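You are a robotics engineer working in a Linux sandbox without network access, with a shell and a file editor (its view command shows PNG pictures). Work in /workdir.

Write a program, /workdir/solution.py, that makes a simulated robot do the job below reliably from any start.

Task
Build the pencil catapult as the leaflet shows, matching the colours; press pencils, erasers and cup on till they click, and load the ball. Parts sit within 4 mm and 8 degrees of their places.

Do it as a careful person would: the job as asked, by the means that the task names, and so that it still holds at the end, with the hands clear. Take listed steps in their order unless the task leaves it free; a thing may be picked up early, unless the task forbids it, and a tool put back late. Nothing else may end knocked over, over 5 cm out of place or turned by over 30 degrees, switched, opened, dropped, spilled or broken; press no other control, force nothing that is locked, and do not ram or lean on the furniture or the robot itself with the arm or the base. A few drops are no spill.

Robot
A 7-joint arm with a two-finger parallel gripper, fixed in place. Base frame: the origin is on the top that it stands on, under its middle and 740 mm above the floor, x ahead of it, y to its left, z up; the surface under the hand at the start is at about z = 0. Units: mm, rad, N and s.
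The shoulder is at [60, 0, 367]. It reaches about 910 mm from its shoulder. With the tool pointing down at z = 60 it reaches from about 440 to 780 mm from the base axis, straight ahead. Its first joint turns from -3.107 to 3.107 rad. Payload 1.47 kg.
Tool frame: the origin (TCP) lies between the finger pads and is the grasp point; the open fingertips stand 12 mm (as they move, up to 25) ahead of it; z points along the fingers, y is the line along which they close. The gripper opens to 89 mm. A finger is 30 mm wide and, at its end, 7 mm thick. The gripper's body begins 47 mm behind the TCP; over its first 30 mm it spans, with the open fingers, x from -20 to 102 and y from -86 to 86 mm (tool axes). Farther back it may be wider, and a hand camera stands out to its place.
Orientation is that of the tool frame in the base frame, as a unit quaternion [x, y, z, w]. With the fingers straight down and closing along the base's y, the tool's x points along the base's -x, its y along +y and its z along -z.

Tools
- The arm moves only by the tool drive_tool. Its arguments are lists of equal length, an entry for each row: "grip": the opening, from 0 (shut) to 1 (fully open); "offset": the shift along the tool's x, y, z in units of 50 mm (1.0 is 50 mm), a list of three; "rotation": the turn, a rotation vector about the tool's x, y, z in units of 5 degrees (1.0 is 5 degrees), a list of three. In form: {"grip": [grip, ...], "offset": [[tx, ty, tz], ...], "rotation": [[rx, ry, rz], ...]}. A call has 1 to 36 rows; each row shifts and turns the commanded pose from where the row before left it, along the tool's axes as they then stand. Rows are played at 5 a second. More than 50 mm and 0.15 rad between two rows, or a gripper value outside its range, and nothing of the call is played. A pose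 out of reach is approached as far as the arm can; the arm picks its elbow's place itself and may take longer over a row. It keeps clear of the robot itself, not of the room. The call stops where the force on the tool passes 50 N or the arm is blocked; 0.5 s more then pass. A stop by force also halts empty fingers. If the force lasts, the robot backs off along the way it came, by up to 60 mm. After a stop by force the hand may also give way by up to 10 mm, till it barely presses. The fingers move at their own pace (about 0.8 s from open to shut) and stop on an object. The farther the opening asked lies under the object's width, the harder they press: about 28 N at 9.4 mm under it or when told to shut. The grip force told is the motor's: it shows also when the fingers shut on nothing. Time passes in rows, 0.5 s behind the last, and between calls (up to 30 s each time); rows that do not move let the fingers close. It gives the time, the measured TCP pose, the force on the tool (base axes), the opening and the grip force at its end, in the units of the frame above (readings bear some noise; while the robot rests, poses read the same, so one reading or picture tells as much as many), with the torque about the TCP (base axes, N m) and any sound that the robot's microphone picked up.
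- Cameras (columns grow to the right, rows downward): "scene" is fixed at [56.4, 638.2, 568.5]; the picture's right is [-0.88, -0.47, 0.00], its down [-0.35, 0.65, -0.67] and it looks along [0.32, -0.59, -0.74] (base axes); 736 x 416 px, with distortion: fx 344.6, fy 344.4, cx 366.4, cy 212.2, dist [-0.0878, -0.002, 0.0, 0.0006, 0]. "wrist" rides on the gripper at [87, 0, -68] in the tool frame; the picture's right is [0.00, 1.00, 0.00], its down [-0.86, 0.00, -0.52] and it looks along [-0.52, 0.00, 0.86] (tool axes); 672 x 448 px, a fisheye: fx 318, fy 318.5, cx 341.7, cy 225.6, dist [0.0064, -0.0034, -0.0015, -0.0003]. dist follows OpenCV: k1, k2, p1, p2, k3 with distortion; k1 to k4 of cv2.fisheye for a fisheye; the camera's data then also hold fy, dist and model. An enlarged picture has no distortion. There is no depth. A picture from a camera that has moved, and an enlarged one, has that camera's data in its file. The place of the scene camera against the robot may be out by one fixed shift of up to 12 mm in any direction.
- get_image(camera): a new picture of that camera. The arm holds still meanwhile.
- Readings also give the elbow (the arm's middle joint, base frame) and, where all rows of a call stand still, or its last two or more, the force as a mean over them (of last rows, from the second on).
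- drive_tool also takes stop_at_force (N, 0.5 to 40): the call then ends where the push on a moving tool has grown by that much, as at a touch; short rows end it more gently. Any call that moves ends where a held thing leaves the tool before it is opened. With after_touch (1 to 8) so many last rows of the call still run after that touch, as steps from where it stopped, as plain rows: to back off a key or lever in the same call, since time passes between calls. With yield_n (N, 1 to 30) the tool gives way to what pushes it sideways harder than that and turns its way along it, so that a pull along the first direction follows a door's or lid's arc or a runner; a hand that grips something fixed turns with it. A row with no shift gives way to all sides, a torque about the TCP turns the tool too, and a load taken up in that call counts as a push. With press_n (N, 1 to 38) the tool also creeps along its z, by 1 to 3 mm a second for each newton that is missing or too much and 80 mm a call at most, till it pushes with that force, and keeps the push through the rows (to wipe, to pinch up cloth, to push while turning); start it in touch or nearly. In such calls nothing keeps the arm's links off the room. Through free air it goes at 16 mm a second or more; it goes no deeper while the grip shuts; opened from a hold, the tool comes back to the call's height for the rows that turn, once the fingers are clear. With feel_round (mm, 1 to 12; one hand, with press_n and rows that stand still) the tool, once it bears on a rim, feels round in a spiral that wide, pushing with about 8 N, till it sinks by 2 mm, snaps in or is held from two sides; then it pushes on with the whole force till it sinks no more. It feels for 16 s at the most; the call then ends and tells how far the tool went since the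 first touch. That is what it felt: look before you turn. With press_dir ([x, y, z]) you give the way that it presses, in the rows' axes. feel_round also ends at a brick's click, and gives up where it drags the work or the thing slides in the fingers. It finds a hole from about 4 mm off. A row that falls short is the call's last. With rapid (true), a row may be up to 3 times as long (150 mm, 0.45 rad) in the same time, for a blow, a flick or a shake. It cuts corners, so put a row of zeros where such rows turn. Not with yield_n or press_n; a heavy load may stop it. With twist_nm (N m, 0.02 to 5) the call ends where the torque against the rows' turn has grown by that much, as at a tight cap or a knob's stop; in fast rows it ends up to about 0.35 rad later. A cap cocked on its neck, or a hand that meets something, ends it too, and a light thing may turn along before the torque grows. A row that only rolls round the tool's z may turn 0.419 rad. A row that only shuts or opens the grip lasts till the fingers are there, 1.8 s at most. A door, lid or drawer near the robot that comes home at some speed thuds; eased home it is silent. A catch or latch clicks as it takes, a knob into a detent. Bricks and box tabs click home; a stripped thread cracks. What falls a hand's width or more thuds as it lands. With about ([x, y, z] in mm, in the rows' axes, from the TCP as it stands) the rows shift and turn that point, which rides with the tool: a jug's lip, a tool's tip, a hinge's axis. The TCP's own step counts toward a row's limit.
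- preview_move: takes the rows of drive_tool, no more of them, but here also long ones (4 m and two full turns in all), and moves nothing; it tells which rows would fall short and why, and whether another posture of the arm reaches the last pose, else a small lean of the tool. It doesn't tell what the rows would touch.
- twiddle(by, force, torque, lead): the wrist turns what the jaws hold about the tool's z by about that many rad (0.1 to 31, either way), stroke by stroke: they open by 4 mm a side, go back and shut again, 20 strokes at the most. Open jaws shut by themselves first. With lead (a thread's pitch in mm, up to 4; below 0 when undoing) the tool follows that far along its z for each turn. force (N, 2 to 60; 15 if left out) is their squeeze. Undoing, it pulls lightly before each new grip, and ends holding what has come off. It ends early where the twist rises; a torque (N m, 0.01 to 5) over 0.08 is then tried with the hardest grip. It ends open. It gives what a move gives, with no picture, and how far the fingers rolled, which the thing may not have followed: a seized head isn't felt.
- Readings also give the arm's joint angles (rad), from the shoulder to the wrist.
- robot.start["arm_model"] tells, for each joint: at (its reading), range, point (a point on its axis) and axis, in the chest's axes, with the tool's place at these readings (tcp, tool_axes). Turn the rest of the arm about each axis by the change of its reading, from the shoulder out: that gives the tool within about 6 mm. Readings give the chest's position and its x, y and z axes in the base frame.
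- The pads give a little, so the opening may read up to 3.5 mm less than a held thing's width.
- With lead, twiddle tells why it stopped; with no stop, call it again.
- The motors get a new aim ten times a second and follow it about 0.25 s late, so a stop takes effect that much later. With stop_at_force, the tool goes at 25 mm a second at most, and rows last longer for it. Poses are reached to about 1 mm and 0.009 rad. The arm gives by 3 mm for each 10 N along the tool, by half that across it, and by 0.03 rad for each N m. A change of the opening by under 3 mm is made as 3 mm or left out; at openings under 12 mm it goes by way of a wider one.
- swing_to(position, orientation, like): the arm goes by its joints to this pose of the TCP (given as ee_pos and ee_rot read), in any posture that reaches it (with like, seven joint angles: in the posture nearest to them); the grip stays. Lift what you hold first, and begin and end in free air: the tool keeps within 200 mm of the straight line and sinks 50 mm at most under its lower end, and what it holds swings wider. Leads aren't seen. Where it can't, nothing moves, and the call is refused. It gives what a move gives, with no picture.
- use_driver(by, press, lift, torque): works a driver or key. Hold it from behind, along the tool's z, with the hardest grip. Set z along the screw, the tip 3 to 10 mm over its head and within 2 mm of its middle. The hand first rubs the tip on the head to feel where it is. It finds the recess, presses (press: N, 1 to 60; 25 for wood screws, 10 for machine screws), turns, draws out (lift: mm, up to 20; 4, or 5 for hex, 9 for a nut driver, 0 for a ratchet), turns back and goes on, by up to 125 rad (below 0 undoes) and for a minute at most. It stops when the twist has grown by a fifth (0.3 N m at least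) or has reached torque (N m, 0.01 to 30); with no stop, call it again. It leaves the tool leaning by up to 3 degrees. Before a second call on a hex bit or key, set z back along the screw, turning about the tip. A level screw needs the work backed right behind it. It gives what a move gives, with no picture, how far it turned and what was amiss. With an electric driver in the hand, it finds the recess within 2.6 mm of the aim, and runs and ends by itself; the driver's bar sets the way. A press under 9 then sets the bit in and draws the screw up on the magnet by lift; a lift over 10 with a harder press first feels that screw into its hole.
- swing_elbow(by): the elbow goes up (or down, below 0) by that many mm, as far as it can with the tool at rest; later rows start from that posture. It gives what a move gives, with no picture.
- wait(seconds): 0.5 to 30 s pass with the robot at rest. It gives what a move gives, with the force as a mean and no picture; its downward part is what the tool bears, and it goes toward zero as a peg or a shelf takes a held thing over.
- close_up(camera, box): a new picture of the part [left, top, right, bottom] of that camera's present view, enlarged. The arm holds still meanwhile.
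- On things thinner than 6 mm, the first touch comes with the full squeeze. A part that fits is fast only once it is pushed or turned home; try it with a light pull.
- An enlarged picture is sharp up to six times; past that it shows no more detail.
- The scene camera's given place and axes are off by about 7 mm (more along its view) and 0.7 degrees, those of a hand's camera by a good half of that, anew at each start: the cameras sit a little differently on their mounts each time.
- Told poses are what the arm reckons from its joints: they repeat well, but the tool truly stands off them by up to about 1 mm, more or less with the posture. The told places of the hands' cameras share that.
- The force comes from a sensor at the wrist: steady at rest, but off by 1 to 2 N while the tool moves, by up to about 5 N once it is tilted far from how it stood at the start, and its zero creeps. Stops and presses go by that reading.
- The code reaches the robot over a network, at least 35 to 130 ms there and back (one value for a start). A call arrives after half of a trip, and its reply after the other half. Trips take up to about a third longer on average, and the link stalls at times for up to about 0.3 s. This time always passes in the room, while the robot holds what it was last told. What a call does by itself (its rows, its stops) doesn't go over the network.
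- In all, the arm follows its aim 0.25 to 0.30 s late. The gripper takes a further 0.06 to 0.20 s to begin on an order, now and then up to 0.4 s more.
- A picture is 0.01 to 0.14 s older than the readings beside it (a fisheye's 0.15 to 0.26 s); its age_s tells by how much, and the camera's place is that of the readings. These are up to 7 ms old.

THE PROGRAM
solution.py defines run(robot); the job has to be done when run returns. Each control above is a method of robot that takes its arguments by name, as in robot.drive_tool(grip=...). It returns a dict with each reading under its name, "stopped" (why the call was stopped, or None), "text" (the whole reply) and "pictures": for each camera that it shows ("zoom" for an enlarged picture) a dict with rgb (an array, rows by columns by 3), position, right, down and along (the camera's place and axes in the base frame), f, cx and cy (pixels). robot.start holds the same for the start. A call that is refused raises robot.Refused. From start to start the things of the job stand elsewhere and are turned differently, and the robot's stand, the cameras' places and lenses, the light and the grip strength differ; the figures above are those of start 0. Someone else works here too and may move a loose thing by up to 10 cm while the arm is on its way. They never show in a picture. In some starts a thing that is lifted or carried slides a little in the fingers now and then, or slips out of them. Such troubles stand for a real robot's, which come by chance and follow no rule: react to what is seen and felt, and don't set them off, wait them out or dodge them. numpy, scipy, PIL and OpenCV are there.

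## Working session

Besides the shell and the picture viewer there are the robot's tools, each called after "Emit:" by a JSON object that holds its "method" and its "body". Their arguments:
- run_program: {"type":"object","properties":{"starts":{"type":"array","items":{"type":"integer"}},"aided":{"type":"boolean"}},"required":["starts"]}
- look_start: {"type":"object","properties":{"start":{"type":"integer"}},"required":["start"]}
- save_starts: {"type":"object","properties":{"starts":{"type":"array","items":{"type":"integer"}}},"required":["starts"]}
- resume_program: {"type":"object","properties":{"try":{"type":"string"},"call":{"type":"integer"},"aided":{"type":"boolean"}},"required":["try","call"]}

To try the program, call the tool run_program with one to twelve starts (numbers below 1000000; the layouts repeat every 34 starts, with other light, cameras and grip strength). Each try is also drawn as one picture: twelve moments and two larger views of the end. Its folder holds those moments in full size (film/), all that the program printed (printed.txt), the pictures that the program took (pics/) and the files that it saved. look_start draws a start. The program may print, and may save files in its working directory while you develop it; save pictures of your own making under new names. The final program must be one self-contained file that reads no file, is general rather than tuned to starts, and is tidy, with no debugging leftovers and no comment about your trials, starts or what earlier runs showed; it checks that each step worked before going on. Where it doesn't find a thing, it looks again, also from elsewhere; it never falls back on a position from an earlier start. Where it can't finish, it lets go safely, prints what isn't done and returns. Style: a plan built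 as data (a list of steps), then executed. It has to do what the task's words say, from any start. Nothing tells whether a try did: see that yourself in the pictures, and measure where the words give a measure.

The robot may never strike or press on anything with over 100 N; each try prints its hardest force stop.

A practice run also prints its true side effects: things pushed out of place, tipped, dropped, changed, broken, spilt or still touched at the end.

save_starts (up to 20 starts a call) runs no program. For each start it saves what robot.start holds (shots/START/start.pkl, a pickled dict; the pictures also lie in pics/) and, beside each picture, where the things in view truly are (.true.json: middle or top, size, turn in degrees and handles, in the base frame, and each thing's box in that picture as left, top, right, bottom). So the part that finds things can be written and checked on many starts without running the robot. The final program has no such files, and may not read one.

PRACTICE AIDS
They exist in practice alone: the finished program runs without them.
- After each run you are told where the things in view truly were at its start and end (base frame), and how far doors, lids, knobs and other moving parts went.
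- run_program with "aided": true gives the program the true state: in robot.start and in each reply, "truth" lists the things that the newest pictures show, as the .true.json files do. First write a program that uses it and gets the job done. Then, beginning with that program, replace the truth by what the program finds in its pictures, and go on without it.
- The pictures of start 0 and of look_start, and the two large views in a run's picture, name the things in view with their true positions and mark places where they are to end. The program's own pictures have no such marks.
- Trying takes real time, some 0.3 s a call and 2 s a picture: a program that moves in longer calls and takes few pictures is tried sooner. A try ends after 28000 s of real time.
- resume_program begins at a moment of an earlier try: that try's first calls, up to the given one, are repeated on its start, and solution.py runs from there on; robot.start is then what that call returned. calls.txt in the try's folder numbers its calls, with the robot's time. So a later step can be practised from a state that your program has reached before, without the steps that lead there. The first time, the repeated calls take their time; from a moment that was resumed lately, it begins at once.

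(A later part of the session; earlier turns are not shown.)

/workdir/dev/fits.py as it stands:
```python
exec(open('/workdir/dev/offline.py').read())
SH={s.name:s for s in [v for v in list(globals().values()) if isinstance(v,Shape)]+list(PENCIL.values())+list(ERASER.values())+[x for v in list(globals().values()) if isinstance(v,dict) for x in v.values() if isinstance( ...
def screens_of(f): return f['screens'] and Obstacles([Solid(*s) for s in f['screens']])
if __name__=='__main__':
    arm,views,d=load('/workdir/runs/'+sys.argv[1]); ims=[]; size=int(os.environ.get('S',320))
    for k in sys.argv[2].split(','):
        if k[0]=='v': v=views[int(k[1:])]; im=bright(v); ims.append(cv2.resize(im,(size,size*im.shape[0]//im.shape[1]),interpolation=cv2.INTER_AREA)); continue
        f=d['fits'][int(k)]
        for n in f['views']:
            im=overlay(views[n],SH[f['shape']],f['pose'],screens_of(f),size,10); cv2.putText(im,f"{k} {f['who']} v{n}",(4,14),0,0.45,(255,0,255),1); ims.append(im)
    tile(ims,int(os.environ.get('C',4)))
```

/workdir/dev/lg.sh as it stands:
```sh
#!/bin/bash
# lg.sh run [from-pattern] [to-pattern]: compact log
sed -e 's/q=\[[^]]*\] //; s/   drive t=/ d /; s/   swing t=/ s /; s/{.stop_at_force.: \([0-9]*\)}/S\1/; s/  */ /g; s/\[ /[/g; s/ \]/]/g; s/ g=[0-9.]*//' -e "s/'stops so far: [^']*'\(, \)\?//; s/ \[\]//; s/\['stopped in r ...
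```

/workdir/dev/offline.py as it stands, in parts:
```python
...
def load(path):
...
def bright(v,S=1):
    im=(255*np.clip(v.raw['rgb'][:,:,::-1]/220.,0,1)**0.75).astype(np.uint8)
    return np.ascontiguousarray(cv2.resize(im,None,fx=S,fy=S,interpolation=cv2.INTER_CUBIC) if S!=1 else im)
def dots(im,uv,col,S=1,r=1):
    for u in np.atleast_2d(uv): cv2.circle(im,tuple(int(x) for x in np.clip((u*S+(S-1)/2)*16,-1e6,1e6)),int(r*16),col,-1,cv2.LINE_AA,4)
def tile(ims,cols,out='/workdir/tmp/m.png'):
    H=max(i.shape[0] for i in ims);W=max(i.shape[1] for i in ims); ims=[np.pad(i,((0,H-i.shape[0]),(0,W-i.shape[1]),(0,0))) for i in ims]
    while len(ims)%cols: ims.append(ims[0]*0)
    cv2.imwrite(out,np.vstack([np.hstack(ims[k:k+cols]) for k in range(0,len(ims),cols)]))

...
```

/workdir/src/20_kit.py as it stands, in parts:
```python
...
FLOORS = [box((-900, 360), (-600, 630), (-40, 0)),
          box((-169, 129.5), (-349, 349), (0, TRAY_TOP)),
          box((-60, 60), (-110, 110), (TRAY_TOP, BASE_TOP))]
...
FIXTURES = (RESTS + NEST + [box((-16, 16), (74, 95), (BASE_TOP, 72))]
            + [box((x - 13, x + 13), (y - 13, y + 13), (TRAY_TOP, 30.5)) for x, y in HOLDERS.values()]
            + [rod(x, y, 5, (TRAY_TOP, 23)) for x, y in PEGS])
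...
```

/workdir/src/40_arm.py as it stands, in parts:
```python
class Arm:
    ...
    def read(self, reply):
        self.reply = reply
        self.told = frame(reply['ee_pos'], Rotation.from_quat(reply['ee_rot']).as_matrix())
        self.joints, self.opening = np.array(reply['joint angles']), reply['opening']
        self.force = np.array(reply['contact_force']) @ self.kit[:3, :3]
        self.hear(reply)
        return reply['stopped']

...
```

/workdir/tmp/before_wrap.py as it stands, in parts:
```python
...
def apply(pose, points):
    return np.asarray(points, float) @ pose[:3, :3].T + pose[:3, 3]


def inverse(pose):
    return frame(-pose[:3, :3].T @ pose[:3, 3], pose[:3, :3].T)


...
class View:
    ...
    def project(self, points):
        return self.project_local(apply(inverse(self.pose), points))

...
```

Emit:
{"method": "run_program", "body": {"starts": [20,21,22,23,28,29,30]}}

```text
start 20: the program ran to its end; ended at 779 s after 533 calls; force stops 0; side effects: none; picture: runs/027_start20/film.png
truly, at the start (base frame, mm): black spacer tube middle [282.0, 677.0, 29.0], turned 164.0 degrees; black spacer tube middle [484.0, 55.0, 8.0], turned 79.0 degrees; black spacer tube middle [294.0, 103.0, 29.0], turned -42.0 degrees; black spacer tube middle [321.0, 722.0, 29.0], turned 17.0 degrees; notched bearing block middle [358.0, 600.0, 20.0], turned -90.0 degrees; white keeper bar middle [283.0, 600.0, 24.0], turned -90.0 degrees; notched bearing block middle [358.0, 190.0, 20.0], turned -90.0 degrees; white keeper bar middle [283.0, 190.0, 24.0], turned -90.0 degrees; throwing arm middle [216.0, 400.0, 30.0], turned -90.0 degrees; cork ball middle [414.0, 65.0, 22.0], turned 9.0 degrees; red jumbo pencil middle [428.0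, 575.0, 63.0], turned -90.0 degrees; red cap eraser middle [241.0, 147.0, 19.0], turned 108.0 degrees; yellow jumbo pencil middle [428.0, 215.0, 63.0], turned -90.0 degrees; yellow cap eraser middle [140.0, 631.0, 8.0], turned -46.0 degrees; green jumbo pencil middle [428.0, 155.0, 63.0], turned -90.0 degrees; green cap eraser middle [119.0, 603.0, 8.0], turned -14.0 degrees
truly, at the end (base frame, mm): black spacer tube middle [369.0, 399.0, 47.0], turned -124.0 degrees; black spacer tube middle [297.0, 398.0, 47.0], turned 75.0 degrees; black spacer tube middle [370.0, 343.0, 47.0], turned 109.0 degrees; black spacer tube middle [297.0, 342.0, 47.0], turned 121.0 degrees; notched bearing block middle [298.0, 372.0, 74.0], turned 90.0 degrees; white keeper bar middle [297.0, 371.0, 87.0], turned 90.0 degrees; notched bearing block middle [370.0, 372.0, 74.0], turned 90.0 degrees; white keeper bar middle [369.0, 371.0, 87.0], turned -90.0 degrees; throwing arm middle [334.0, 397.0, 80.0], turned -90.0 degrees; cork ball middle [333.0, 483.0, 103.0], turned 34.0 degrees; red cap eraser middle [297.0, 399.0, 111.0], turned 58.0 degrees; yellow cap eraser middle [297.0, 343.0, 111.0], turned -46.0 degrees; green cap eraser middle [369.0, 399.0, 111.0], turned -120.0 degrees; blue cap eraser middle [369.0, 343.0, 111.0], turned -166.0 degrees; orange throwing cup middle [334.0, 482.0, 94.0], turned -64.0 degrees; catapult base middle [333.0, 396.0, 42.0], turned -90.0 degrees
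Trying again (step 3, tube on the red pencil): no hold serves for the tube.
Trying again (step 3, tube on the red pencil): no hold serves for the tube.
BUILT 774.5

start 21: the program ran to its end; ended at 939 s after 613 calls; force stops 0; side effects: none; picture: runs/027_start21/film.png
truly, at the start (base frame, mm): black spacer tube middle [488.0, 668.0, 8.0], turned -91.0 degrees; black spacer tube middle [303.0, 22.0, 29.0], turned -174.0 degrees; black spacer tube middle [426.0, -15.0, 18.0], turned 138.0 degrees; black spacer tube middle [363.0, 645.0, 29.0], turned -90.0 degrees; notched bearing block middle [347.0, 543.0, 20.0], turned -40.0 degrees; white keeper bar middle [283.0, 550.0, 24.0], turned -90.0 degrees; notched bearing block middle [379.0, 134.0, 20.0], turned 120.0 degrees; white keeper bar middle [283.0, 140.0, 24.0], turned -90.0 degrees; throwing arm middle [216.0, 350.0, 30.0], turned -90.0 degrees; cork ball middle [395.0, 53.0, 22.0], turned -166.0 degrees; red jumbo pencil middle [428.0, 525.0, 63.0], turned -90.0 degrees; red cap eraser middle [197.0, 46.0, 19.0], turned 157.0 degrees; yellow jumbo pencil middle [428.0, 165.0, 63.0], turned -90.0 degrees; yellow cap eraser middle [115.0, 578.0, 8.0], turned 139.0 degrees; green jumbo pencil middle [428.0, 105.0, 63.0], turned -90.0 degrees; green cap eraser middle [219.0, 518.0, 19.0], turned 24.0 degrees
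truly, at the end (base frame, mm): black spacer tube middle [297.0, 348.0, 47.0], turned 30.0 degrees; black spacer tube middle [370.0, 349.0, 47.0], turned -165.0 degrees; notched bearing block middle [298.0, 321.0, 74.0], turned 90.0 degrees; white keeper bar middle [298.0, 321.0, 87.0], turned 90.0 degrees; notched bearing block middle [370.0, 322.0, 74.0], turned -90.0 degrees; white keeper bar middle [370.0, 322.0, 87.0], turned -90.0 degrees; throwing arm middle [334.0, 346.0, 80.0], turned -90.0 degrees; cork ball middle [332.0, 430.0, 103.0], turned -45.0 degrees; red cap eraser middle [297.0, 349.0, 111.0], turned 60.0 degrees; yellow cap eraser middle [297.0, 293.0, 111.0], turned 135.0 degrees; green cap eraser middle [369.0, 349.0, 111.0], turned -165.0 degrees; blue cap eraser middle [369.0, 293.0, 111.0], turned 46.0 degrees; orange throwing cup middle [334.0, 431.0, 94.0], turned 49.0 degrees; catapult base middle [333.0, 346.0, 42.0], turned -90.0 degrees; catapult kit board middle [313.0, 345.0, 16.0], turned -90.0 degrees; catapult leaflet middle [583.0, 345.0, 133.0], turned -90.0 degrees
Trying again (step 3, tube on the red pencil): no hold serves for the tube.
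Trying again (step 3, tube on the red pencil): no hold serves for the tube.
BUILT 934.8

start 22: the program ran to its end; ended at 990 s after 532 calls; force stops 0; side effects: none; picture: runs/027_start22/film.png
truly, at the start (base frame, mm): black spacer tube middle [395.0, 719.0, 29.0], turned 99.0 degrees; black spacer tube middle [337.0, 136.0, 29.0], turned -141.0 degrees; black spacer tube middle [352.0, 50.0, 29.0], turned 17.0 degrees; black spacer tube middle [205.0, 714.0, 29.0], turned 125.0 degrees; notched bearing block middle [383.0, 403.0, 20.0], turned 115.0 degrees; white keeper bar middle [233.0, 600.0, 24.0], turned -90.0 degrees; notched bearing block middle [399.0, 284.0, 20.0], turned -100.0 degrees; white keeper bar middle [233.0, 190.0, 24.0], turned -90.0 degrees; throwing arm middle [166.0, 400.0, 30.0], turned -90.0 degrees; cork ball middle [231.0, 62.0, 22.0], turned -75.0 degrees; red jumbo pencil middle [378.0, 575.0, 63.0], turned -90.0 degrees; red cap eraser middle [150.0, 53.0, 19.0], turned -66.0 degrees; yellow jumbo pencil middle [378.0, 215.0, 63.0], turned -90.0 degrees; yellow cap eraser middle [98.0, 607.0, 8.0], turned 88.0 degrees; green jumbo pencil middle [378.0, 155.0, 63.0], turned -90.0 degrees; green cap eraser middle [153.0, 575.0, 30.0], turned -90.0 degrees
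truly, at the end (base frame, mm): notched bearing block middle [320.0, 372.0, 74.0], turned 89.0 degrees; white keeper bar middle [247.0, 371.0, 87.0], turned -90.0 degrees; notched bearing block middle [247.0, 371.0, 74.0], turned -88.0 degrees; white keeper bar middle [319.0, 372.0, 87.0], turned -90.0 degrees; throwing arm middle [283.0, 396.0, 80.0], turned -90.0 degrees; cork ball middle [231.0, 62.0, 22.0], turned -75.0 degrees; red jumbo pencil middle [247.0, 399.0, 66.0], turned -89.0 degrees; red cap eraser middle [175.0, 15.0, 8.0], turned 110.0 degrees; yellow cap eraser middle [247.0, 343.0, 111.0], turned 165.0 degrees; green cap eraser middle [319.0, 399.0, 111.0], turned -58.0 degrees; blue cap eraser middle [319.0, 343.0, 111.0], turned 60.0 degrees; orange throwing cup middle [293.0, 652.0, 22.0], turned -155.0 degrees; orange t-shirt middle [344.0, -94.0, 36.0], its own corners (two of the hem, then the upper outer ends) [[348.0, -173.0, 5.0], [340.0, -101.0, 5.0], [442.0, -45.0, 5.0], [267.0, -149.0, 5.0]], the middle of its top edge [367.0, -10.0, 9.0], 20% lying open; white washing tub middle [353.0, -97.0, 40.0], turned 0.0 degrees; catapult kit board middle [263.0, 395.0, 16.0], turned -90.0 degrees; catapult base middle [283.0, 396.0, 42.0], turned -90.0 degrees
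Trying again (step 7, red eraser on its pencil): no hold serves for the red eraser.
Trying again (step 7, red eraser on its pencil): no hold serves for the red eraser.
Trying again (step 7, red eraser on its pencil): no hold serves for the red eraser.
Trying again (step 7, red eraser on its pencil): no hold serves for the red eraser.
Trying again (step 7, red eraser on its pencil): no hold serves for the red eraser.
Trying again (step 7, red eraser on its pencil): no hold serves for the red eraser.
Trying again (step 7, red eraser on its pencil): no hold serves for the red eraser.
step 7, red eraser on its pencil                      ~~~~~~~^^^^^^^^^^^
  File "solution.py", line 1889, in choose
    raise Trouble(f'no hold serves for the {step.shape.name}')
<run_path>.Trouble: no hold serves for the red eraser

start 23: the program ran to its end; ended at 832 s after 591 calls; force stops 0; side effects: none; picture: runs/027_start23/film.png
truly, at the start (base frame, mm): black spacer tube middle [737.0, -408.0, 29.0], turned -178.0 degrees; black spacer tube middle [115.0, -276.0, 29.0], turned -129.0 degrees; black spacer tube middle [116.0, -384.0, 29.0], turned 71.0 degrees; black spacer tube middle [669.0, -195.0, 29.0], turned 120.0 degrees; notched bearing block middle [615.0, -323.0, 20.0], turned -147.0 degrees; white keeper bar middle [650.0, -233.0, 24.0], turned -180.0 degrees; notched bearing block middle [306.0, -330.0, 20.0], turned 88.0 degrees; white keeper bar middle [240.0, -233.0, 24.0], turned -180.0 degrees; throwing arm middle [449.0, -166.0, 30.0], turned -180.0 degrees; cork ball middle [168.0, -245.0, 22.0], turned -119.0 degrees; red jumbo pencil middle [625.0, -378.0, 63.0], turned -180.0 degrees; red cap eraser middle [134.0, -164.0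, 19.0], turned 42.0 degrees; yellow jumbo pencil middle [265.0, -378.0, 63.0], turned -180.0 degrees; yellow cap eraser middle [694.0, -90.0, 8.0], turned 116.0 degrees; green jumbo pencil middle [205.0, -378.0, 63.0], turned -180.0 degrees; green cap eraser middle [602.0, -152.0, 19.0], turned 68.0 degrees
truly, at the end (base frame, mm): black spacer tube middle [449.0, -247.0, 47.0], turned 115.0 degrees; black spacer tube middle [392.0, -320.0, 47.0], turned 4.0 degrees; black spacer tube middle [393.0, -248.0, 47.0], turned -45.0 degrees; black spacer tube middle [448.0, -319.0, 47.0], turned 48.0 degrees; notched bearing block middle [421.0, -248.0, 74.0], turned 0.0 degrees; white keeper bar middle [421.0, -247.0, 87.0], turned 179.0 degrees; notched bearing block middle [421.0, -320.0, 74.0], turned -1.0 degrees; white keeper bar middle [421.0, -319.0, 87.0], turned -179.0 degrees; throwing arm middle [446.0, -284.0, 80.0], turned 180.0 degrees; cork ball middle [530.0, -285.0, 103.0], turned -92.0 degrees; red cap eraser middle [448.0, -247.0, 111.0], turned 106.0 degrees; yellow cap eraser middle [392.0, -247.0, 111.0], turned 60.0 degrees; green cap eraser middle [448.0, -320.0, 111.0], turned 15.0 degrees; blue cap eraser middle [392.0, -320.0, 111.0], turned 120.0 degrees; orange throwing cup middle [532.0, -285.0, 94.0], turned -22.0 degrees; catapult base middle [445.0, -284.0, 42.0], turned 180.0 degrees
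Trying again (step 4, block on blue and green): the fingers met something beside the block.
Trying again (step 4, block on blue and green): the block is not where it was.
Trying again (step 4, block on blue and green): the fingers met something beside the block.
Trying again (step 7, red eraser on its pencil): a swing was stopped: the held thing left the tool; the commanded pose is now the measured one.
BUILT 827.8

start 28: the program ran to its end; ended at 832 s after 581 calls; force stops 0; side effects: none; picture: runs/027_start28/film.png
truly, at the start (base frame, mm): black spacer tube middle [399.0, 452.0, 29.0], turned 129.0 degrees; black spacer tube middle [495.0, -133.0, 8.0], turned 100.0 degrees; black spacer tube middle [321.0, -170.0, 21.0], turned 1.0 degrees; black spacer tube middle [270.0, 585.0, 8.0], turned -1.0 degrees; notched bearing block middle [416.0, 336.0, 20.0], turned -171.0 degrees; white keeper bar middle [283.0, 400.0, 24.0], turned -90.0 degrees; notched bearing block middle [336.0, 9.0, 20.0], turned 104.0 degrees; white keeper bar middle [283.0, -10.0, 24.0], turned -90.0 degrees; throwing arm middle [216.0, 200.0, 30.0], turned -90.0 degrees; cork ball middle [301.0, -87.0, 22.0], turned 50.0 degrees; red jumbo pencil middle [428.0, 375.0, 63.0], turned -90.0 degrees; red cap eraser middle [234.0, -83.0, 19.0], turned 12.0 degrees; yellow jumbo pencil middle [428.0, 15.0, 63.0], turned -90.0 degrees; yellow cap eraser middle [210.0, 562.0, 12.0], turned 23.0 degrees; green jumbo pencil middle [428.0, -45.0, 63.0], turned -90.0 degrees; green cap eraser middle [135.0, 429.0, 8.0], turned -55.0 degrees
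truly, at the end (base frame, mm): black spacer tube middle [297.0, 198.0, 47.0], turned -61.0 degrees; black spacer tube middle [369.0, 199.0, 47.0], turned -43.0 degrees; black spacer tube middle [297.0, 143.0, 47.0], turned -119.0 degrees; notched bearing block middle [298.0, 172.0, 74.0], turned 90.0 degrees; white keeper bar middle [298.0, 171.0, 87.0], turned -90.0 degrees; notched bearing block middle [370.0, 172.0, 74.0], turned -90.0 degrees; white keeper bar middle [369.0, 171.0, 87.0], turned -90.0 degrees; throwing arm middle [334.0, 197.0, 80.0], turned -90.0 degrees; cork ball middle [332.0, 283.0, 104.0], turned 112.0 degrees; red cap eraser middle [297.0, 199.0, 111.0], turned 90.0 degrees; yellow cap eraser middle [297.0, 143.0, 111.0], turned 120.0 degrees; green cap eraser middle [369.0, 199.0, 111.0], turned 135.0 degrees; blue cap eraser middle [369.0, 143.0, 111.0], turned -60.0 degrees; orange throwing cup middle [334.0, 282.0, 94.0], turned 130.0 degrees; catapult base middle [333.0, 196.0, 42.0], turned -90.0 degrees; catapult kit board middle [313.0, 195.0, 16.0], turned -90.0 degrees
BUILT 827.7

start 29: the program ran to its end; ended at 858 s after 587 calls; force stops 0; side effects: none; picture: runs/027_start29/film.png
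truly, at the start (base frame, mm): black spacer tube middle [368.0, 722.0, 8.0], turned 178.0 degrees; black spacer tube middle [452.0, 23.0, 29.0], turned 105.0 degrees; black spacer tube middle [482.0, 73.0, 8.0], turned 99.0 degrees; black spacer tube middle [336.0, 617.0, 29.0], turned -151.0 degrees; notched bearing block middle [429.0, 386.0, 20.0], turned -71.0 degrees; white keeper bar middle [283.0, 550.0, 24.0], turned -90.0 degrees; notched bearing block middle [381.0, 168.0, 20.0], turned 92.0 degrees; white keeper bar middle [283.0, 140.0, 24.0], turned -90.0 degrees; throwing arm middle [216.0, 350.0, 30.0], turned -90.0 degrees; cork ball middle [324.0, 27.0, 22.0], turned -166.0 degrees; red jumbo pencil middle [428.0, 525.0, 63.0], turned -90.0 degrees; red cap eraser middle [202.0, 60.0, 19.0], turned -159.0 degrees; yellow jumbo pencil middle [428.0, 165.0, 63.0], turned -90.0 degrees; yellow cap eraser middle [117.0, 548.0, 8.0], turned -24.0 degrees; green jumbo pencil middle [428.0, 105.0, 63.0], turned -90.0 degrees; green cap eraser middle [142.0, 519.0, 8.0], turned 105.0 degrees
truly, at the end (base frame, mm): black spacer tube middle [297.0, 349.0, 47.0], turned 165.0 degrees; black spacer tube middle [297.0, 292.0, 47.0], turned 167.0 degrees; black spacer tube middle [369.0, 348.0, 47.0], turned 104.0 degrees; notched bearing block middle [369.0, 321.0, 74.0], turned -90.0 degrees; white keeper bar middle [297.0, 321.0, 87.0], turned -91.0 degrees; notched bearing block middle [297.0, 321.0, 74.0], turned 90.0 degrees; white keeper bar middle [369.0, 321.0, 87.0], turned -89.0 degrees; throwing arm middle [334.0, 346.0, 80.0], turned -90.0 degrees; cork ball middle [332.0, 433.0, 104.0], turned -132.0 degrees; red cap eraser middle [297.0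, 349.0, 111.0], turned -150.0 degrees; yellow cap eraser middle [297.0, 293.0, 111.0], turned 60.0 degrees; green cap eraser middle [369.0, 349.0, 111.0], turned 90.0 degrees; blue cap eraser middle [369.0, 293.0, 111.0], turned -75.0 degrees; orange throwing cup middle [334.0, 431.0, 94.0], turned -35.0 degrees; catapult base middle [333.0, 346.0, 42.0], turned -90.0 degrees; catapult kit board middle [313.0, 345.0, 16.0], turned -90.0 degrees
Trying again (step 7, blue eraser on its pencil): a swing was stopped: the held thing left the tool; the commanded pose is now the measured one.
BUILT 853.3

start 30: the program ran to its end; ended at 640 s after 499 calls; force stops 0; side effects: none; picture: runs/027_start30/film.png
truly, at the start (base frame, mm): black spacer tube middle [296.0, 615.0, 29.0], turned -11.0 degrees; black spacer tube middle [318.0, -42.0, 29.0], turned -116.0 degrees; black spacer tube middle [418.0, 19.0, 29.0], turned 44.0 degrees; black spacer tube middle [333.0, 654.0, 18.0], turned -48.0 degrees; notched bearing block middle [358.0, 500.0, 20.0], turned -90.0 degrees; white keeper bar middle [283.0, 500.0, 24.0], turned -90.0 degrees; notched bearing block middle [351.0, 130.0, 20.0], turned -24.0 degrees; white keeper bar middle [283.0, 90.0, 24.0], turned -90.0 degrees; throwing arm middle [216.0, 300.0, 30.0], turned -90.0 degrees; cork ball middle [377.0, -71.0, 11.0], turned -134.0 degrees; red jumbo pencil middle [428.0, 475.0, 63.0], turned -90.0 degrees; red cap eraser middle [203.0, 55.0, 30.0], turned -90.0 degrees; yellow jumbo pencil middle [428.0, 115.0, 63.0], turned -90.0 degrees; yellow cap eraser middle [178.0, 639.0, 19.0], turned 1.0 degrees; green jumbo pencil middle [428.0, 55.0, 63.0], turned -90.0 degrees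; green cap eraser middle [176.0, 494.0, 19.0], turned 20.0 degrees
truly, at the end (base frame, mm): black spacer tube middle [369.0, 298.0, 47.0], turned -37.0 degrees; black spacer tube middle [297.0, 242.0, 47.0], turned 174.0 degrees; black spacer tube middle [369.0, 243.0, 47.0], turned -133.0 degrees; black spacer tube middle [297.0, 298.0, 47.0], turned 52.0 degrees; notched bearing block middle [298.0, 271.0, 74.0], turned -89.0 degrees; white keeper bar middle [297.0, 271.0, 87.0], turned -91.0 degrees; notched bearing block middle [370.0, 270.0, 74.0], turned 90.0 degrees; white keeper bar middle [369.0, 271.0, 87.0], turned -89.0 degrees; throwing arm middle [334.0, 296.0, 80.0], turned -90.0 degrees; cork ball middle [336.0, 380.0, 103.0], turned -27.0 degrees; red cap eraser middle [297.0, 299.0, 111.0], turned -58.0 degrees; yellow cap eraser middle [297.0, 243.0, 111.0], turned 90.0 degrees; green cap eraser middle [369.0, 298.0, 111.0], turned 45.0 degrees; blue cap eraser middle [369.0, 242.0, 111.0], turned 76.0 degrees; orange throwing cup middle [334.0, 381.0, 94.0], turned -151.0 degrees; catapult base middle [333.0, 295.0, 42.0], turned -90.0 degrees
BUILT 635.0
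```

```bash
cd /workdir && cp bak/solution026.py solution.py; dev/lg.sh 027_start22 "red eraser on" | cut -c1-220 | head -90; cat dev/offline.py
```

```text
## step 7, red eraser on its pencil
 s 688.0 [-55.3 -46.4 236.2] dq=0.00 op=23.9
 s 690.7 [-61.7 -285.6 67.5] dq=0.01 op=23.9
 s 693.0 [-86.5 -265.1 66.7] dq=0.01 op=23.9
 fit#86 measure red eraser v[105, 106] sup=0.97/0.96 n=91 d=[0.22 0.8 0.09] [0.37 -0.09 -0.59] at [-127.9 -323.51 19.36]
 fit#87 measure red eraser v[105, 106] sup=0.67/0.67 n=68 d=[1.19 4.06 0.77] [3.39 -0.78 -1.57] at [-135.88 -355.6 18.69]
 TROUBLE no hold serves for the red eraser
 d 695.5 S9 [-86.6 -265.1 83.7] F=[0.3 0.1 0.2] op=23.9 
 s 726.5 [-61.4 -284.6 67.2] dq=0.01 op=23.9
 s 728.9 [-86.7 -264.5 67.5] dq=0.01 op=23.9
 fit#88 measure red eraser v[107, 108] sup=0.96/0.95 n=90 d=[-0.08 -0.13 -0.] [-0.04 0.01 0.05] at [-128. -323.63 19.35]
 fit#89 measure red eraser v[107, 108] sup=0.71/0.70 n=67 d=[0.96 3.26 0.88] [4.55 -1.09 -1.87] at [-136.15 -355.48 18.39]
 d 734.8 [-86.6 -264.5 67.5] F=[0.3 0.2 0.2] op=0.0 
 s 735.9 [-70.9 -272.7 88.1] dq=0.01 op=0.0
 d 739.8 S5 [-129.9 -306.1 40.7] F=[0.1 0.2 0.2] op=0.0 
 d 743.4 S4 [-118.1 -332.4 40.3] F=[-0.3 0.2 0.2] op=0.0 
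 d 745.1 S5 [-129.6 -305. 40.5] F=[0.1 0.1 0.2] op=0.0 
 d 746.3 [-70.6 -271.5 87.9] F=[-0.1 0.2 0.1] op=0.0 
 TROUBLE no hold serves for the red eraser
 s 747.7 [-70. -271.7 207.9] dq=0.02 op=0.0
 s 750.1 [-11.7 47.8 187.2] dq=0.01 op=0.0
 s 752.5 [-177.7 -263. 280.4] dq=0.07 op=0.0
 s 753.8 [-176.7 -262.7 160.4] dq=0.04 op=0.0
 s 759.0 [279.3 -84. 329.5] dq=0.02 op=0.0
 s 762.8 [-86.6 -420.1 220.5] dq=0.03 op=0.0
 s 763.8 [-86.6 -419.7 160.4] dq=0.03 op=0.0
 s 766.1 [-85.2 -420.1 220.5] dq=0.00 op=0.0
 s 767.7 [154. -389. 134.9] dq=0.01 op=0.0
 s 769.3 [277.8 -372.3 171.8] dq=0.03 op=0.0
 s 771.8 [-74.5 -241. 253.1] dq=0.05 op=0.0
 s 772.9 [-74.1 -241.3 133.] dq=0.03 op=0.0
 search v[109, 110, 111] 1.7s [('red eraser', [-108.0, -379.0, 8.0])]
 s 805.4 [-52. -331.2 79.3] dq=0.01 op=0.0
 s 810.8 [-80.8 -354.5 104.8] dq=0.02 op=0.0
 fit#90 measure red eraser v[112, 113] sup=0.99/0.98 n=99 d=[1.14 -0.52 0.17] [0.24 -0.67 0.47] at [-89.92 -373.35 8.53]
 fit#91 measure red eraser v[112, 113] sup=0.75/0.69 n=82 d=[7.82 2.71 2.2] [2.39 -6.6 1.99] at [-117.16 -383.24 8.11]
 TROUBLE no hold serves for the red eraser
 s 842.7 [-79.8 -355.5 104.8] dq=0.02 op=0.0
 s 845.0 [-90.5 -346.9 104.9] dq=0.07 op=0.0
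 fit#92 measure red eraser v[114, 115] sup=0.98/0.98 n=110 d=[0.04 0.26 -0.04] [-0.04 0.11 0.25] at [-89.91 -373.01 8.45]
 fit#93 measure red eraser v[114, 115] sup=0.77/0.73 n=82 d=[7.09 2.82 -0.11] [-0.18 0.49 0.04] at [-117.04 -383.26 8.13]
 TROUBLE no hold serves for the red eraser
 s 877.1 [-79.4 -355.1 105.3] dq=0.02 op=0.0
 s 879.4 [-90.1 -346. 105.4] dq=0.01 op=0.0
 fit#94 measure red eraser v[116, 117] sup=0.97/0.97 n=110 d=[-0.19 -0.09 -0.03] [-0.05 0.13 -0.1] at [-90.09 -373.13 8.37]
 fit#95 measure red eraser v[116, 117] sup=0.76/0.70 n=82 d=[7.03 2.5 -0.11] [-0.18 0.5 -0.38] at [-117.08 -383.26 8.13]
 TROUBLE no hold serves for the red eraser
 s 911.5 [-79.4 -355.1 105.3] dq=0.07 op=0.0
 s 913.8 [-91. -346.3 104.9] dq=0.02 op=0.0
 fit#96 measure red eraser v[118, 119] sup=0.98/0.97 n=110 d=[-0.05 0.08 -0.01] [-0.01 0.02 -0.01] at [-90.14 -373.05 8.36]
 fit#97 measure red eraser v[118, 119] sup=0.76/0.72 n=83 d=[7.03 2.62 -0.09] [-0.15 0.41 -0.33] at [-117.28 -383.21 8.13]
 TROUBLE no hold serves for the red eraser
 s 945.9 [-79.6 -354.7 105.2] dq=0.06 op=0.0
 s 948.2 [-90.9 -345.8 105.3] dq=0.03 op=0.0
 fit#98 measure red eraser v[120, 121] sup=0.99/0.99 n=110 d=[0.1 0.04 0.05] [0.06 -0.15 0.07] at [-90.05 -372.98 8.46]
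 fit#99 measure red eraser v[120, 121] sup=0.77/0.73 n=82 d=[7.01 2.51 -0.07] [-0.13 0.36 -0.25] at [-117.34 -383.26 8.13]
 TROUBLE no hold serves for the red eraser
 s 980.3 [-79.4 -355.2 105.1] dq=0.06 op=0.0
 s 982.6 [-90. -346.3 105.2] dq=0.04 op=0.0
 fit#100 measure red eraser v[122, 123] sup=0.98/0.98 n=110 d=[0.11 -0. 0.02] [-0.01 0.01 0.05] at [-89.95 -372.97 8.47]
 fit#101 measure red eraser v[122, 123] sup=0.77/0.73 n=82 d=[7.16 2.48 -0.12] [-0.19 0.51 -0.31] at [-117.09 -383.25 8.13]
 TROUBLE no hold serves for the red eraser
Traceback (most recent call last):
 File "solution.py", line 2409, in run
 arm.pause(); checkpoint(robot,arm,scene,k); log('##',PLAN[k]); b.carry_out(PLAN[k])
 ~~~~~~~~~~~^^^^^^^^^
 File "solution.py", line 2273, in carry_out
 self.install(step)
 ~~~~~~~~~~~~^^^^^^
 File "solution.py", line 2172, in install
 stop = self.fetch(step) if self.thing is None else self.stop_with_hold(step.goals)
 ~~~~~~~~~~^^^^^^
 File "solution.py", line 1986, in fetch
 transfer = self.choose(step)
 File "solution.py", line 2374, in _ch
 t=time.time(); p=_choose(self,step); th=p.thing; h=inverse(p.pick.tool)@p.pick.part
 ~~~~~~~^^^^^^^^^^^
 File "solution.py", line 1889, in choose
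 raise Trouble(f'no hold serves for the {step.shape.name}')
<run_path>.Trouble: no hold serves for the red eraser

 d 990.0 S10 [-90.2 -346.6 205.9] F=[0.4 0.1 0.] op=0.0 
real 1464.9776675701141
import os,pickle,glob,sys
_d=os.getcwd(); os.chdir('/tmp')
for f in sorted(glob.glob('/workdir/src/*.py')): exec(compile(open(f).read(),f,'exec'))
os.chdir(_d)
np.set_printoptions(precision=2, suppress=True, linewidth=200)
class FakeRobot: pass
def load(path):
    d=pickle.load(open(path if path.endswith('.pkl') else path+'/rec.pkl','rb')); r=FakeRobot(); r.start=d['start']; arm=Arm(r)
    arm.kit=d['kit']; arm.camera_error=d['error']; arm.gains=d.get('gains',arm.gains); arm.mount=d.get('mount',arm.mount)
    class Lazy:
        def __len__(s): return len(d['views'])
        def __getitem__(s,k):
            if isinstance(k,slice): return [s[i] for i in range(len(s))[k]]
            v=d['views'][k]; p=dict(v['picture'])
            if p['rgb'].ndim<3: p['rgb']=cv2.imdecode(p['rgb'],1)
            arm.told=v['tool']; arm.opening=v['opening']; w=View(p,arm,on_hand=v['on_hand']); w.raw=p; w.clock=v['clock']; return w
    return arm,Lazy(),d
def bright(v,S=1):
    im=(255*np.clip(v.raw['rgb'][:,:,::-1]/220.,0,1)**0.75).astype(np.uint8)
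    return np.ascontiguousarray(cv2.resize(im,None,fx=S,fy=S,interpolation=cv2.INTER_CUBIC) if S!=1 else im)
def dots(im,uv,col,S=1,r=1):
    for u in np.atleast_2d(uv): cv2.circle(im,tuple(int(x) for x in np.clip((u*S+(S-1)/2)*16,-1e6,1e6)),int(r*16),col,-1,cv2.LINE_AA,4)
def tile(ims,cols,out='/workdir/tmp/m.png'):
    H=max(i.shape[0] for i in ims);W=max(i.shape[1] for i in ims); ims=[np.pad(i,((0,H-i.shape[0]),(0,W-i.shape[1]),(0,0))) for i in ims]
    while len(ims)%cols: ims.append(ims[0]*0)
    cv2.imwrite(out,np.vstack([np.hstack(ims[k:k+cols]) for k in range(0,len(ims),cols)]))

def overlay(v,shape,pose,screens=None,size=400,margin=None):
    pts,nor,*rng=outline(shape,pose,v,screens); im=bright(v)
    uv=v.project(apply(pose,pts)) if len(pts) else np.zeros((0,2))
    c=v.project(apply(pose,shape.corners)); mid=(c.min(0)+c.max(0))/2; half=min(np.ptp(c,axis=0).max()*0.62+(margin or 0),340)
    S=size/(2*half); M=np.array([[S,0,size/2-mid[0]*S],[0,S,size/2-mid[1]*S]])
    im=cv2.warpAffine(im,M,(size,size),flags=cv2.INTER_CUBIC)
    if len(pts):
        sc=v.mm_per_pixel(apply(pose,shape.middle)); off,s=edge_scores(v,uv,nor,*rng,1/sc); good=(s*(abs(off*sc)<0.45+0.7*sc)).max(1)
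        for p,n,g in zip(uv*S+M[:,2],nor,good):
            dots(im,p,(0,255,0) if g>0.35 else (0,255,255) if g>0.15 else (0,0,255),r=1.2)
    return im

def state(run,k):
    import base64,zlib
    st=pickle.loads(zlib.decompress(base64.b64decode(open(f'/workdir/runs/{run}/ck{k}.txt').read()))); r=FakeRobot(); r.start={**st['start'],'pictures':{'wrist':st['lens']}}
    arm=Arm(r); arm.__dict__.update(st['arm']); scene=Scene(arm)
    for t,s in zip(scene.things,st['things']): t.pose,t.last_place,t.fitted=s
    scene.leaflet=[Solid(*s) for s in st['leaflet']] if 'leaflet' in st else [s.moved(frame((155,0,0))) for s in LEAFLET.solids]
    return arm,scene
```

```bash
cd /workdir && dev/lg.sh 027_start23 "block on blue" "block on yellow" | cut -c1-220 | head -80
```

```text
## step 4, block on blue and green
 plan block at [47. -139. 20.] axis [-0. 0. 1.] c=5.4 op=30.0 pick z[0.26 -0.01 -0.97] place z[0. 0.26 -0.97] x[0. 0.97 0.26] held [-42. -0. 24.] 0.7s
 s 334.3 [78.9 -199.5 186.9] dq=0.01 op=24.8
 s 335.7 [79.4 -199.8 127.1] dq=0.02 op=24.8
 d 336.7 [79.3 -199.8 127.] F=[-0.1 0. 0.] op=29.9 
 d 338.0 [80.9 -139.5 91.8] F=[-0.1 0.3 -0.1] op=29.9 
 fit#66 measure block v[57, 59] sup=0.95/0.94 n=241 d=[0.35 -0.47 0.07] [0.27 0.02 -0.19] at [47.2 -139.24 11.03]
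 fit#67 measure block v[57, 59] sup=0.93/0.92 n=205 d=[0.47 -0.5 0.05] [0.18 0.03 -0.19] at [47.31 -139.32 28.51]
 d 339.3 [81.8 -140.2 92.] F=[-0.1 -0.1 -0.4] op=29.9 
 d 342.0 S6 [81.6 -140.1 47.4] F=[-0.3 0. 0.8] op=29.9 STOP
 d 343.0 [81.8 -141.7 92.] F=[-0.2 0.1 -0.1] op=29.9 
 TROUBLE the fingers met something beside the block
 plan block at [47. -139. 20.] axis [-0. -0. 1.] c=5.3 op=30.0 pick z[0.5 -0.02 -0.87] place z[-0. -0.5 -0.87] x[0. 0.87 -0.5] held [41. -0. 14.] 0.3s
 s 348.8 [73.7 -199.7 185.] dq=0.10 op=29.9
 s 350.3 [73.2 -200.2 124.6] dq=0.05 op=29.9
 d 351.1 [73.1 -200.2 125.] F=[-0.1 -0.2 0.] op=29.9 
 d 352.6 [76. -140.1 90.1] F=[-0.2 -0.3 0.1] op=29.9 
 fit#68 measure block v[60, 62] sup=0.35/0.35 n=331 d=[-3.11 -4.75 -0.] [-0.17 0.08 -0.89] at [44.08 -144.01 11.02]
 fit#69 measure block v[60, 62] sup=0.25/0.24 n=287 d=[-3.8 -3.82 3.7] [0.01 5.06 -2.54] at [44.16 -143.14 32.2]
 fit#70 measure block v[60, 62] sup=0.35/0.35 n=332 d=[-0.01 -0.01 0.] [0. 0. 0.01] at [44.08 -144.02 11.03]
 fit#71 measure block v[60, 62] sup=0.35/0.35 n=332 d=[-0. -0.01 0.03] [0.06 0.05 0.01] at [44.08 -144.02 11.03]
 fit#72 measure block v[60, 62] sup=0.30/0.19 n=270 d=[2.71 -2.08 0.87] [-6.08 0.34 0.07] at [47.28 -137.41 21.94]
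 fit#73 measure block v[60, 62] sup=0.30/0.30 n=287 d=[-0.13 -0.11 0.] [0.03 0. 0.32] at [43.96 -144.13 28.5]
 fit#74 measure block v[60, 62] sup=0.28/0.15 n=235 d=[-5.79 -0.05 0.58] [-3.96 0.33 -3.11] at [37.32 -152.74 23.19]
 fit#75 measure block v[60, 62] sup=0.35/0.35 n=332 d=[-0. 0. 0.] [-0. 0. -0.] at [44.07 -144.02 11.03]
 fit#76 measure block v[60, 62] sup=0.30/0.30 n=287 d=[-0.09 -0.07 -0.03] [-0.03 -0.04 0.25] at [43.99 -144.11 28.5]
 TROUBLE the block is not where it was
 s 354.6 [98.3 -120.4 150.5] dq=0.03 op=29.9
 s 356.7 [34.7 -138.5 192.6] dq=0.16 op=29.9
 s 359.7 [92.5 -217.6 159.4] dq=0.02 op=29.9
 s 363.2 [43.3 -163. 191.2] dq=0.10 op=29.9
 search v[63, 64, 65] 2.8s [('block', [83.0, -147.0, 20.0])]
 plan block at [83. -147. 20.] axis [-0. -0.01 1.] c=2.6 op=30.0 pick z[0. 0.01 -1.] place z[0. 0. -1.] x[0. 1. 0.] held [-20. 0. 28.] 12.0s
 s 368.9 [66.5 -85.6 120.8] dq=0.02 op=29.9
 d 369.7 [66.5 -85.8 120.9] F=[-0.1 -0.2 -0.2] op=29.9 
 d 371.1 [63.1 -145.4 85.8] F=[-0.1 -0.1 -0.1] op=29.9 
 fit#77 measure block v[66, 68] sup=0.95/0.95 n=281 d=[-0.11 0.71 -0.04] [-1.07 0.07 0.02] at [82.88 -145.92 11.06]
 fit#78 measure block v[66, 68] sup=0.92/0.91 n=232 d=[-0.11 0.72 -0.07] [-0.97 0.06 0.02] at [82.89 -145.79 28.54]
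 d 372.2 [62.6 -144.6 85.7] F=[-0.2 0. 0.] op=29.9 
 d 374.8 S6 [63.5 -143.9 45.6] F=[0.4 -0.4 0.8] op=29.9 STOP
 d 376.0 [62.1 -145.4 85.8] F=[-0. -0.5 0.] op=29.9 
 TROUBLE the fingers met something beside the block
 plan block at [83. -146. 20.] axis [0. 0.01 1.] c=3.0 op=30.0 pick z[-0.26 0.01 -0.97] place z[0. 0.26 -0.97] x[0. 0.97 0.26] held [-23. 0. 26.] 0.3s
 s 377.8 [71.4 -84.6 123.8] dq=0.01 op=29.9
 d 378.6 [71.4 -84.7 123.9] F=[0.1 -0.1 -0.1] op=29.9 
 d 379.9 [67.6 -145.1 89.] F=[0.1 -0. -0.2] op=29.9 
 fit#79 measure block v[69, 71] sup=0.95/0.93 n=262 d=[0.09 -0.11 -0.04] [0.21 -0.03 0.02] at [82.97 -146. 11.02]
 fit#80 measure block v[69, 71] sup=0.89/0.89 n=221 d=[0.27 -0.12 -0.04] [0.24 -0.04 0.02] at [83.16 -145.94 28.52]
 d 381.0 [67.5 -144.9 89.1] F=[0.1 -0. -0.1] op=29.9 
 d 383.5 S6 [68.4 -145.3 42.2] F=[0.3 -1.1 0.] op=29.5 
 d 384.7 [67.3 -144.6 42.3] F=[-0.2 -0.1 0.] op=22.0 
 d 386.2 S20 [67.3 -144.8 63.9] F=[-0. -0.4 -0.4] op=22.0 
 d 387.0 [67.5 -145. 89.1] F=[0. 0. -0.4] op=22.0 
 s 389.7 [36. -8.9 291.5] dq=0.08 op=22.0
 s 390.9 [35.8 -9.2 171.2] dq=0.04 op=22.0
 fit#81 measure_hold block v[72] sup=0.79/0.79 n=127 d=[0.05 0.79 0.21] [-0.05 0.27 -0.28] at [36.9 -23.64 139.76]
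 fit#82 measure_hold block v[72] sup=0.85/0.85 n=128 d=[-0.89 0.84 1.08] [-0.1 -0.27 -0.22] at [36.94 -24.49 138.85]
 d 392.9 [35.3 -10.1 171.3] F=[-0. -0.3 -0.2] op=22.0 
 d 394.7 S6 [35.2 -10.2 152.2] F=[-0.2 -0.3 -0.5] op=22.0 
 d 397.9 S4 [35.5 -10.4 96.2] F=[-0. -0.1 0.5] op=22.0 STOP
 d 398.9 [35.4 -10.5 96.1] F=[-0.2 -0.2 0.] op=29.5 
 d 400.5 [34.7 -10.6 172.1] F=[-0. -0.1 -0.2] op=29.5 
 fit#83 height_over_seat block v[73] sup=0.59/0.59 n=109 d=[0.24 -1.1 -0.6] [-0.12 -0.03 -0.31] at [36.25 -26.12 63.7]
== checkpoint 9 call 288 t=401.7
```

```bash
cd /workdir && grep -n -B1 -A1 "t=342.0\|t=374.8\|t=383.5" runs/027_start23/log.txt | cut -c1-400; grep -c . runs/026_start28/calls.txt; grep -v "swing_to$\|wait$\|get_image$\|close_up$\|drive_tool$" runs/026_start28/calls.txt | head; ls runs/026_start28/film runs/026_start28/pics | head -30
```

```text
249-   drive t=339.3 n=1  [  81.8 -140.2   92. ] F=[-0.1 -0.1 -0.4] op=29.9 g=0.1 
250:   drive t=342.0 n=2 {'stop_at_force': 6} [  81.6 -140.1   47.4] F=[-0.3  0.   0.8] op=29.9 g=0.2 ['stopped in row 2: the fo']
251-   drive t=343.0 n=2  [  81.8 -141.7   92. ] F=[-0.2  0.1 -0.1] op=29.9 g=0.1 
--
279-   drive t=372.2 n=1  [  62.6 -144.6   85.7] F=[-0.2  0.   0. ] op=29.9 g=0.1 
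280:   drive t=374.8 n=2 {'stop_at_force': 6} [  63.5 -143.9   45.6] F=[ 0.4 -0.4  0.8] op=29.9 g=0.1 ['stopped in row 2: the fo']
281-   drive t=376.0 n=2  [  62.1 -145.4   85.8] F=[-0.  -0.5  0. ] op=29.9 g=0.0 
--
289-   drive t=381.0 n=1  [  67.5 -144.9   89.1] F=[ 0.1 -0.  -0.1] op=29.9 g=0.1 
290:   drive t=383.5 n=2 {'stop_at_force': 6} [  68.4 -145.3   42.2] F=[ 0.3 -1.1  0. ] op=29.5 g=0.1 
291-   drive t=384.7 n=1  [  67.3 -144.6   42.3] F=[-0.2 -0.1  0. ] op=22.0 g=28.1 
606
runs/026_start28/film:
00_0s.png
01_25s.png
02_94s.png
03_120s.png
04_150s.png
05_208s.png
06_259s.png
07_368s.png
08_456s.png
09_563s.png
10_809s.png
11_862s.png

runs/026_start28/pics:
000_scene.json
000_scene.png
000_wrist.json
000_wrist.png
003_wrist.json
003_wrist.png
007_wrist.json
007_wrist.png
010_wrist.json
010_wrist.png
014_wrist.json
014_wrist.png
018_wrist.json
018_wrist.png
021_wrist.json
```

```bash
cd /workdir && cat dev/mf.py; S=420 C=3 python3 dev/mf.py 027 23:v58,v59,v67,v68,v63,v64
```

```text
# mf.py RUN start:fit ...  overlays of fits from several starts
exec(open('/workdir/dev/fits.py').read().split("if __name__")[0])
ims=[];cache={};size=int(os.environ.get('S',320))
for a in sys.argv[2:]:
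    s,ks=a.split(':')
    if s not in cache: cache[s]=load(f'/workdir/runs/{sys.argv[1]}_start{s}')
    arm,views,d=cache[s]
    for k in ks.split(','):
        if k[0]=='v': im=bright(views[int(k[1:])]); ims.append(cv2.resize(im,(size,size*im.shape[0]//im.shape[1]),interpolation=cv2.INTER_AREA)); continue
        f=d['fits'][int(k)]
        for n in f['views']:
            im=overlay(views[n],SH[f['shape']],f['pose'],screens_of(f),size,10); cv2.putText(im,f"s{s} {k} {f['who']} v{n}",(4,14),0,0.45,(255,0,255),1); ims.append(im)
tile(ims,int(os.environ.get('C',4)))
```

View /workdir/tmp/m.png

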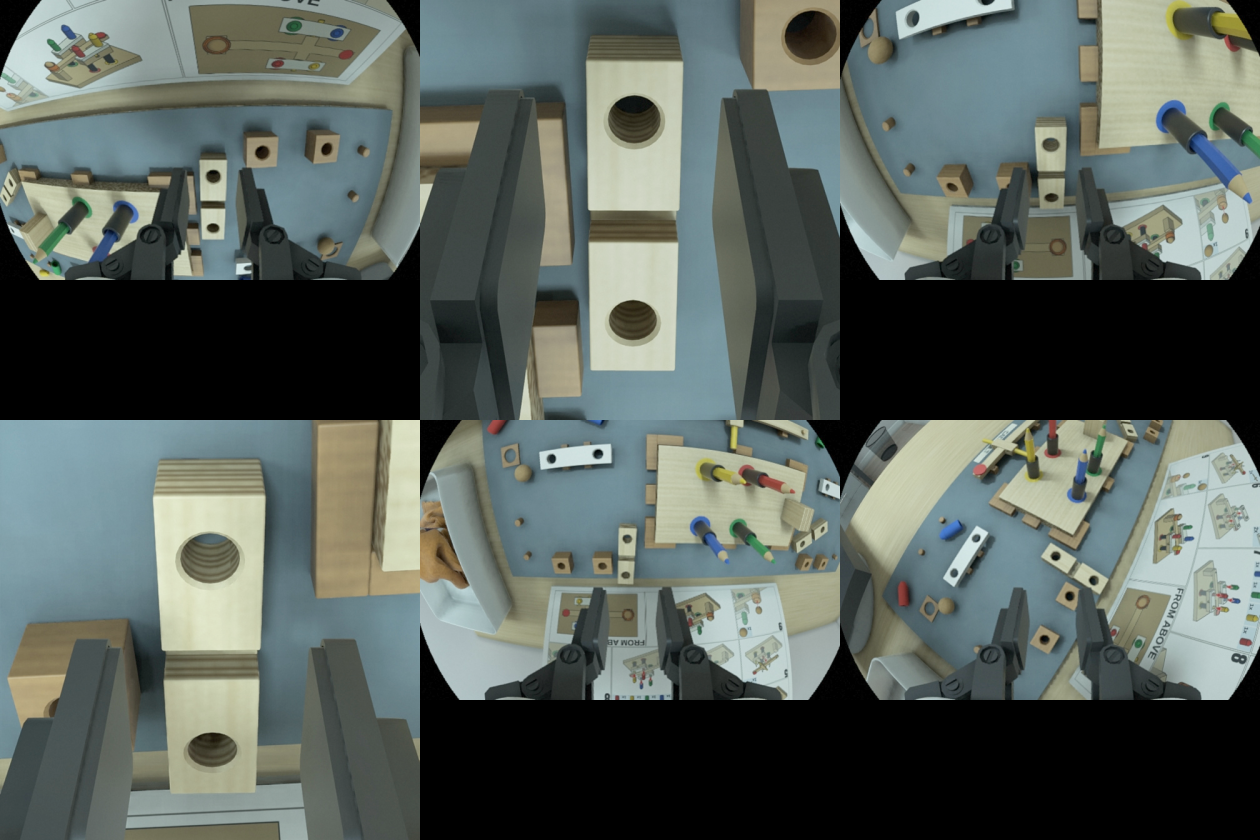

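```bash
cd /workdir && cat > tmp/ov.py <<'E'
exec(open('/workdir/dev/offline.py').read())
arm,views,d=load('/workdir/runs/027_start23')
ims=[]
for n in (59,68):
    v=views[n]; im=bright(v); im=cv2.resize(im,(640,640)); S=640/v.rgb.shape[0]
    for s in FIXTURES+FLOORS[2:]:
        h=s.half; c=np.array([(-1,-1),(1,-1),(1,1),(-1,1),(-1,-1)])*h[:2]
        for a,b in zip(c,c[1:]):
            p=apply(s.pose,np.c_[np.linspace(a,b,40),np.full(40,h[2])]); 
            if (apply(inverse(v.pose),p)[:,2]>10).all(): dots(im,v.project(p),(0,0,255),S,1)
    ims.append(im)
tile(ims,2)
E
python3 tmp/ov.py; awk '{d=$2-p; p=$2; print $1,$2,$4}' runs/026_start28/calls.txt | sed -n 165,260p | tr '\n' ';'; cat runs/026_start28/pics/003_wrist.json | head -c 600
```

```text
165 238.7 swing_to;166 239.7 drive_tool;167 239.8 get_image;168 240.0 close_up;169 240.8 drive_tool;170 243.8 drive_tool;171 245.0 drive_tool;172 246.5 drive_tool;173 247.3 drive_tool;174 250.4 swing_to;175 251.5 wait;176 251.6 close_up;177 252.4 drive_tool;178 254.2 drive_tool;179 259.0 drive_tool;180 260.2 drive_tool;181 262.3 drive_tool;182 262.4 close_up;183 265.3 swing_to;184 267.7 swing_to;185 269.9 swing_to;186 270.9 drive_tool;187 271.0 close_up;188 272.3 drive_tool;189 272.4 get_image;190 272.5 close_up;191 273.4 drive_tool;192 276.3 drive_tool;193 277.6 drive_tool;194 278.8 drive_tool;195 280.0 drive_tool;196 282.6 swing_to;197 283.4 drive_tool;198 283.5 close_up;199 284.7 drive_tool;200 284.8 get_image;201 285.0 close_up;202 287.8 swing_to;203 289.9 swing_to;204 291.0 wait;205 291.1 get_image;206 293.3 swing_to;207 294.4 wait;208 294.5 get_image;209 297.7 swing_to;210 298.8 wait;211 298.9 get_image;212 304.4 swing_to;213 305.2 drive_tool;214 305.3 close_up;215 306.5 drive_tool;216 306.6 get_image;217 306.8 close_up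;218 307.6 drive_tool;219 310.6 drive_tool;220 311.8 drive_tool;221 313.3 drive_tool;222 314.3 drive_tool;223 316.3 swing_to;224 318.2 swing_to;225 319.4 swing_to;226 320.5 wait;227 320.6 close_up;228 321.5 drive_tool;229 323.3 drive_tool;230 327.9 drive_tool;231 329.2 drive_tool;232 331.2 drive_tool;233 331.3 close_up;234 349.5 swing_to;235 350.7 drive_tool;236 350.8 close_up;237 352.1 drive_tool;238 352.2 get_image;239 352.3 close_up;240 353.2 drive_tool;241 356.1 drive_tool;242 357.5 drive_tool;243 359.0 drive_tool;244 360.0 drive_tool;245 361.6 swing_to;246 363.7 swing_to;247 365.1 swing_to;248 366.2 wait;249 366.3 close_up;250 367.9 drive_tool;251 370.2 drive_tool;252 372.5 drive_tool;253 373.3 drive_tool;254 374.4 drive_tool;255 375.8 drive_tool;256 379.4 swing_to;257 380.6 drive_tool;258 380.7 close_up;259 382.7 drive_tool;260 382.8 get_image;{"position": [301.1, 203.4, 253.9], "right": [0.6358, 0.7718, -0.0007], "down": [0.7415, -0.6106, 0.2779], "along": [0.2142, -0.1772, -0.9606], "f": 318.0, "cx": 341.7, "cy": 225.6, "fy": 318.5, "dist": [0.0064, -0.0034, -0.0015, -0.0003], "model": "fisheye", "age_s": 0.237}
```

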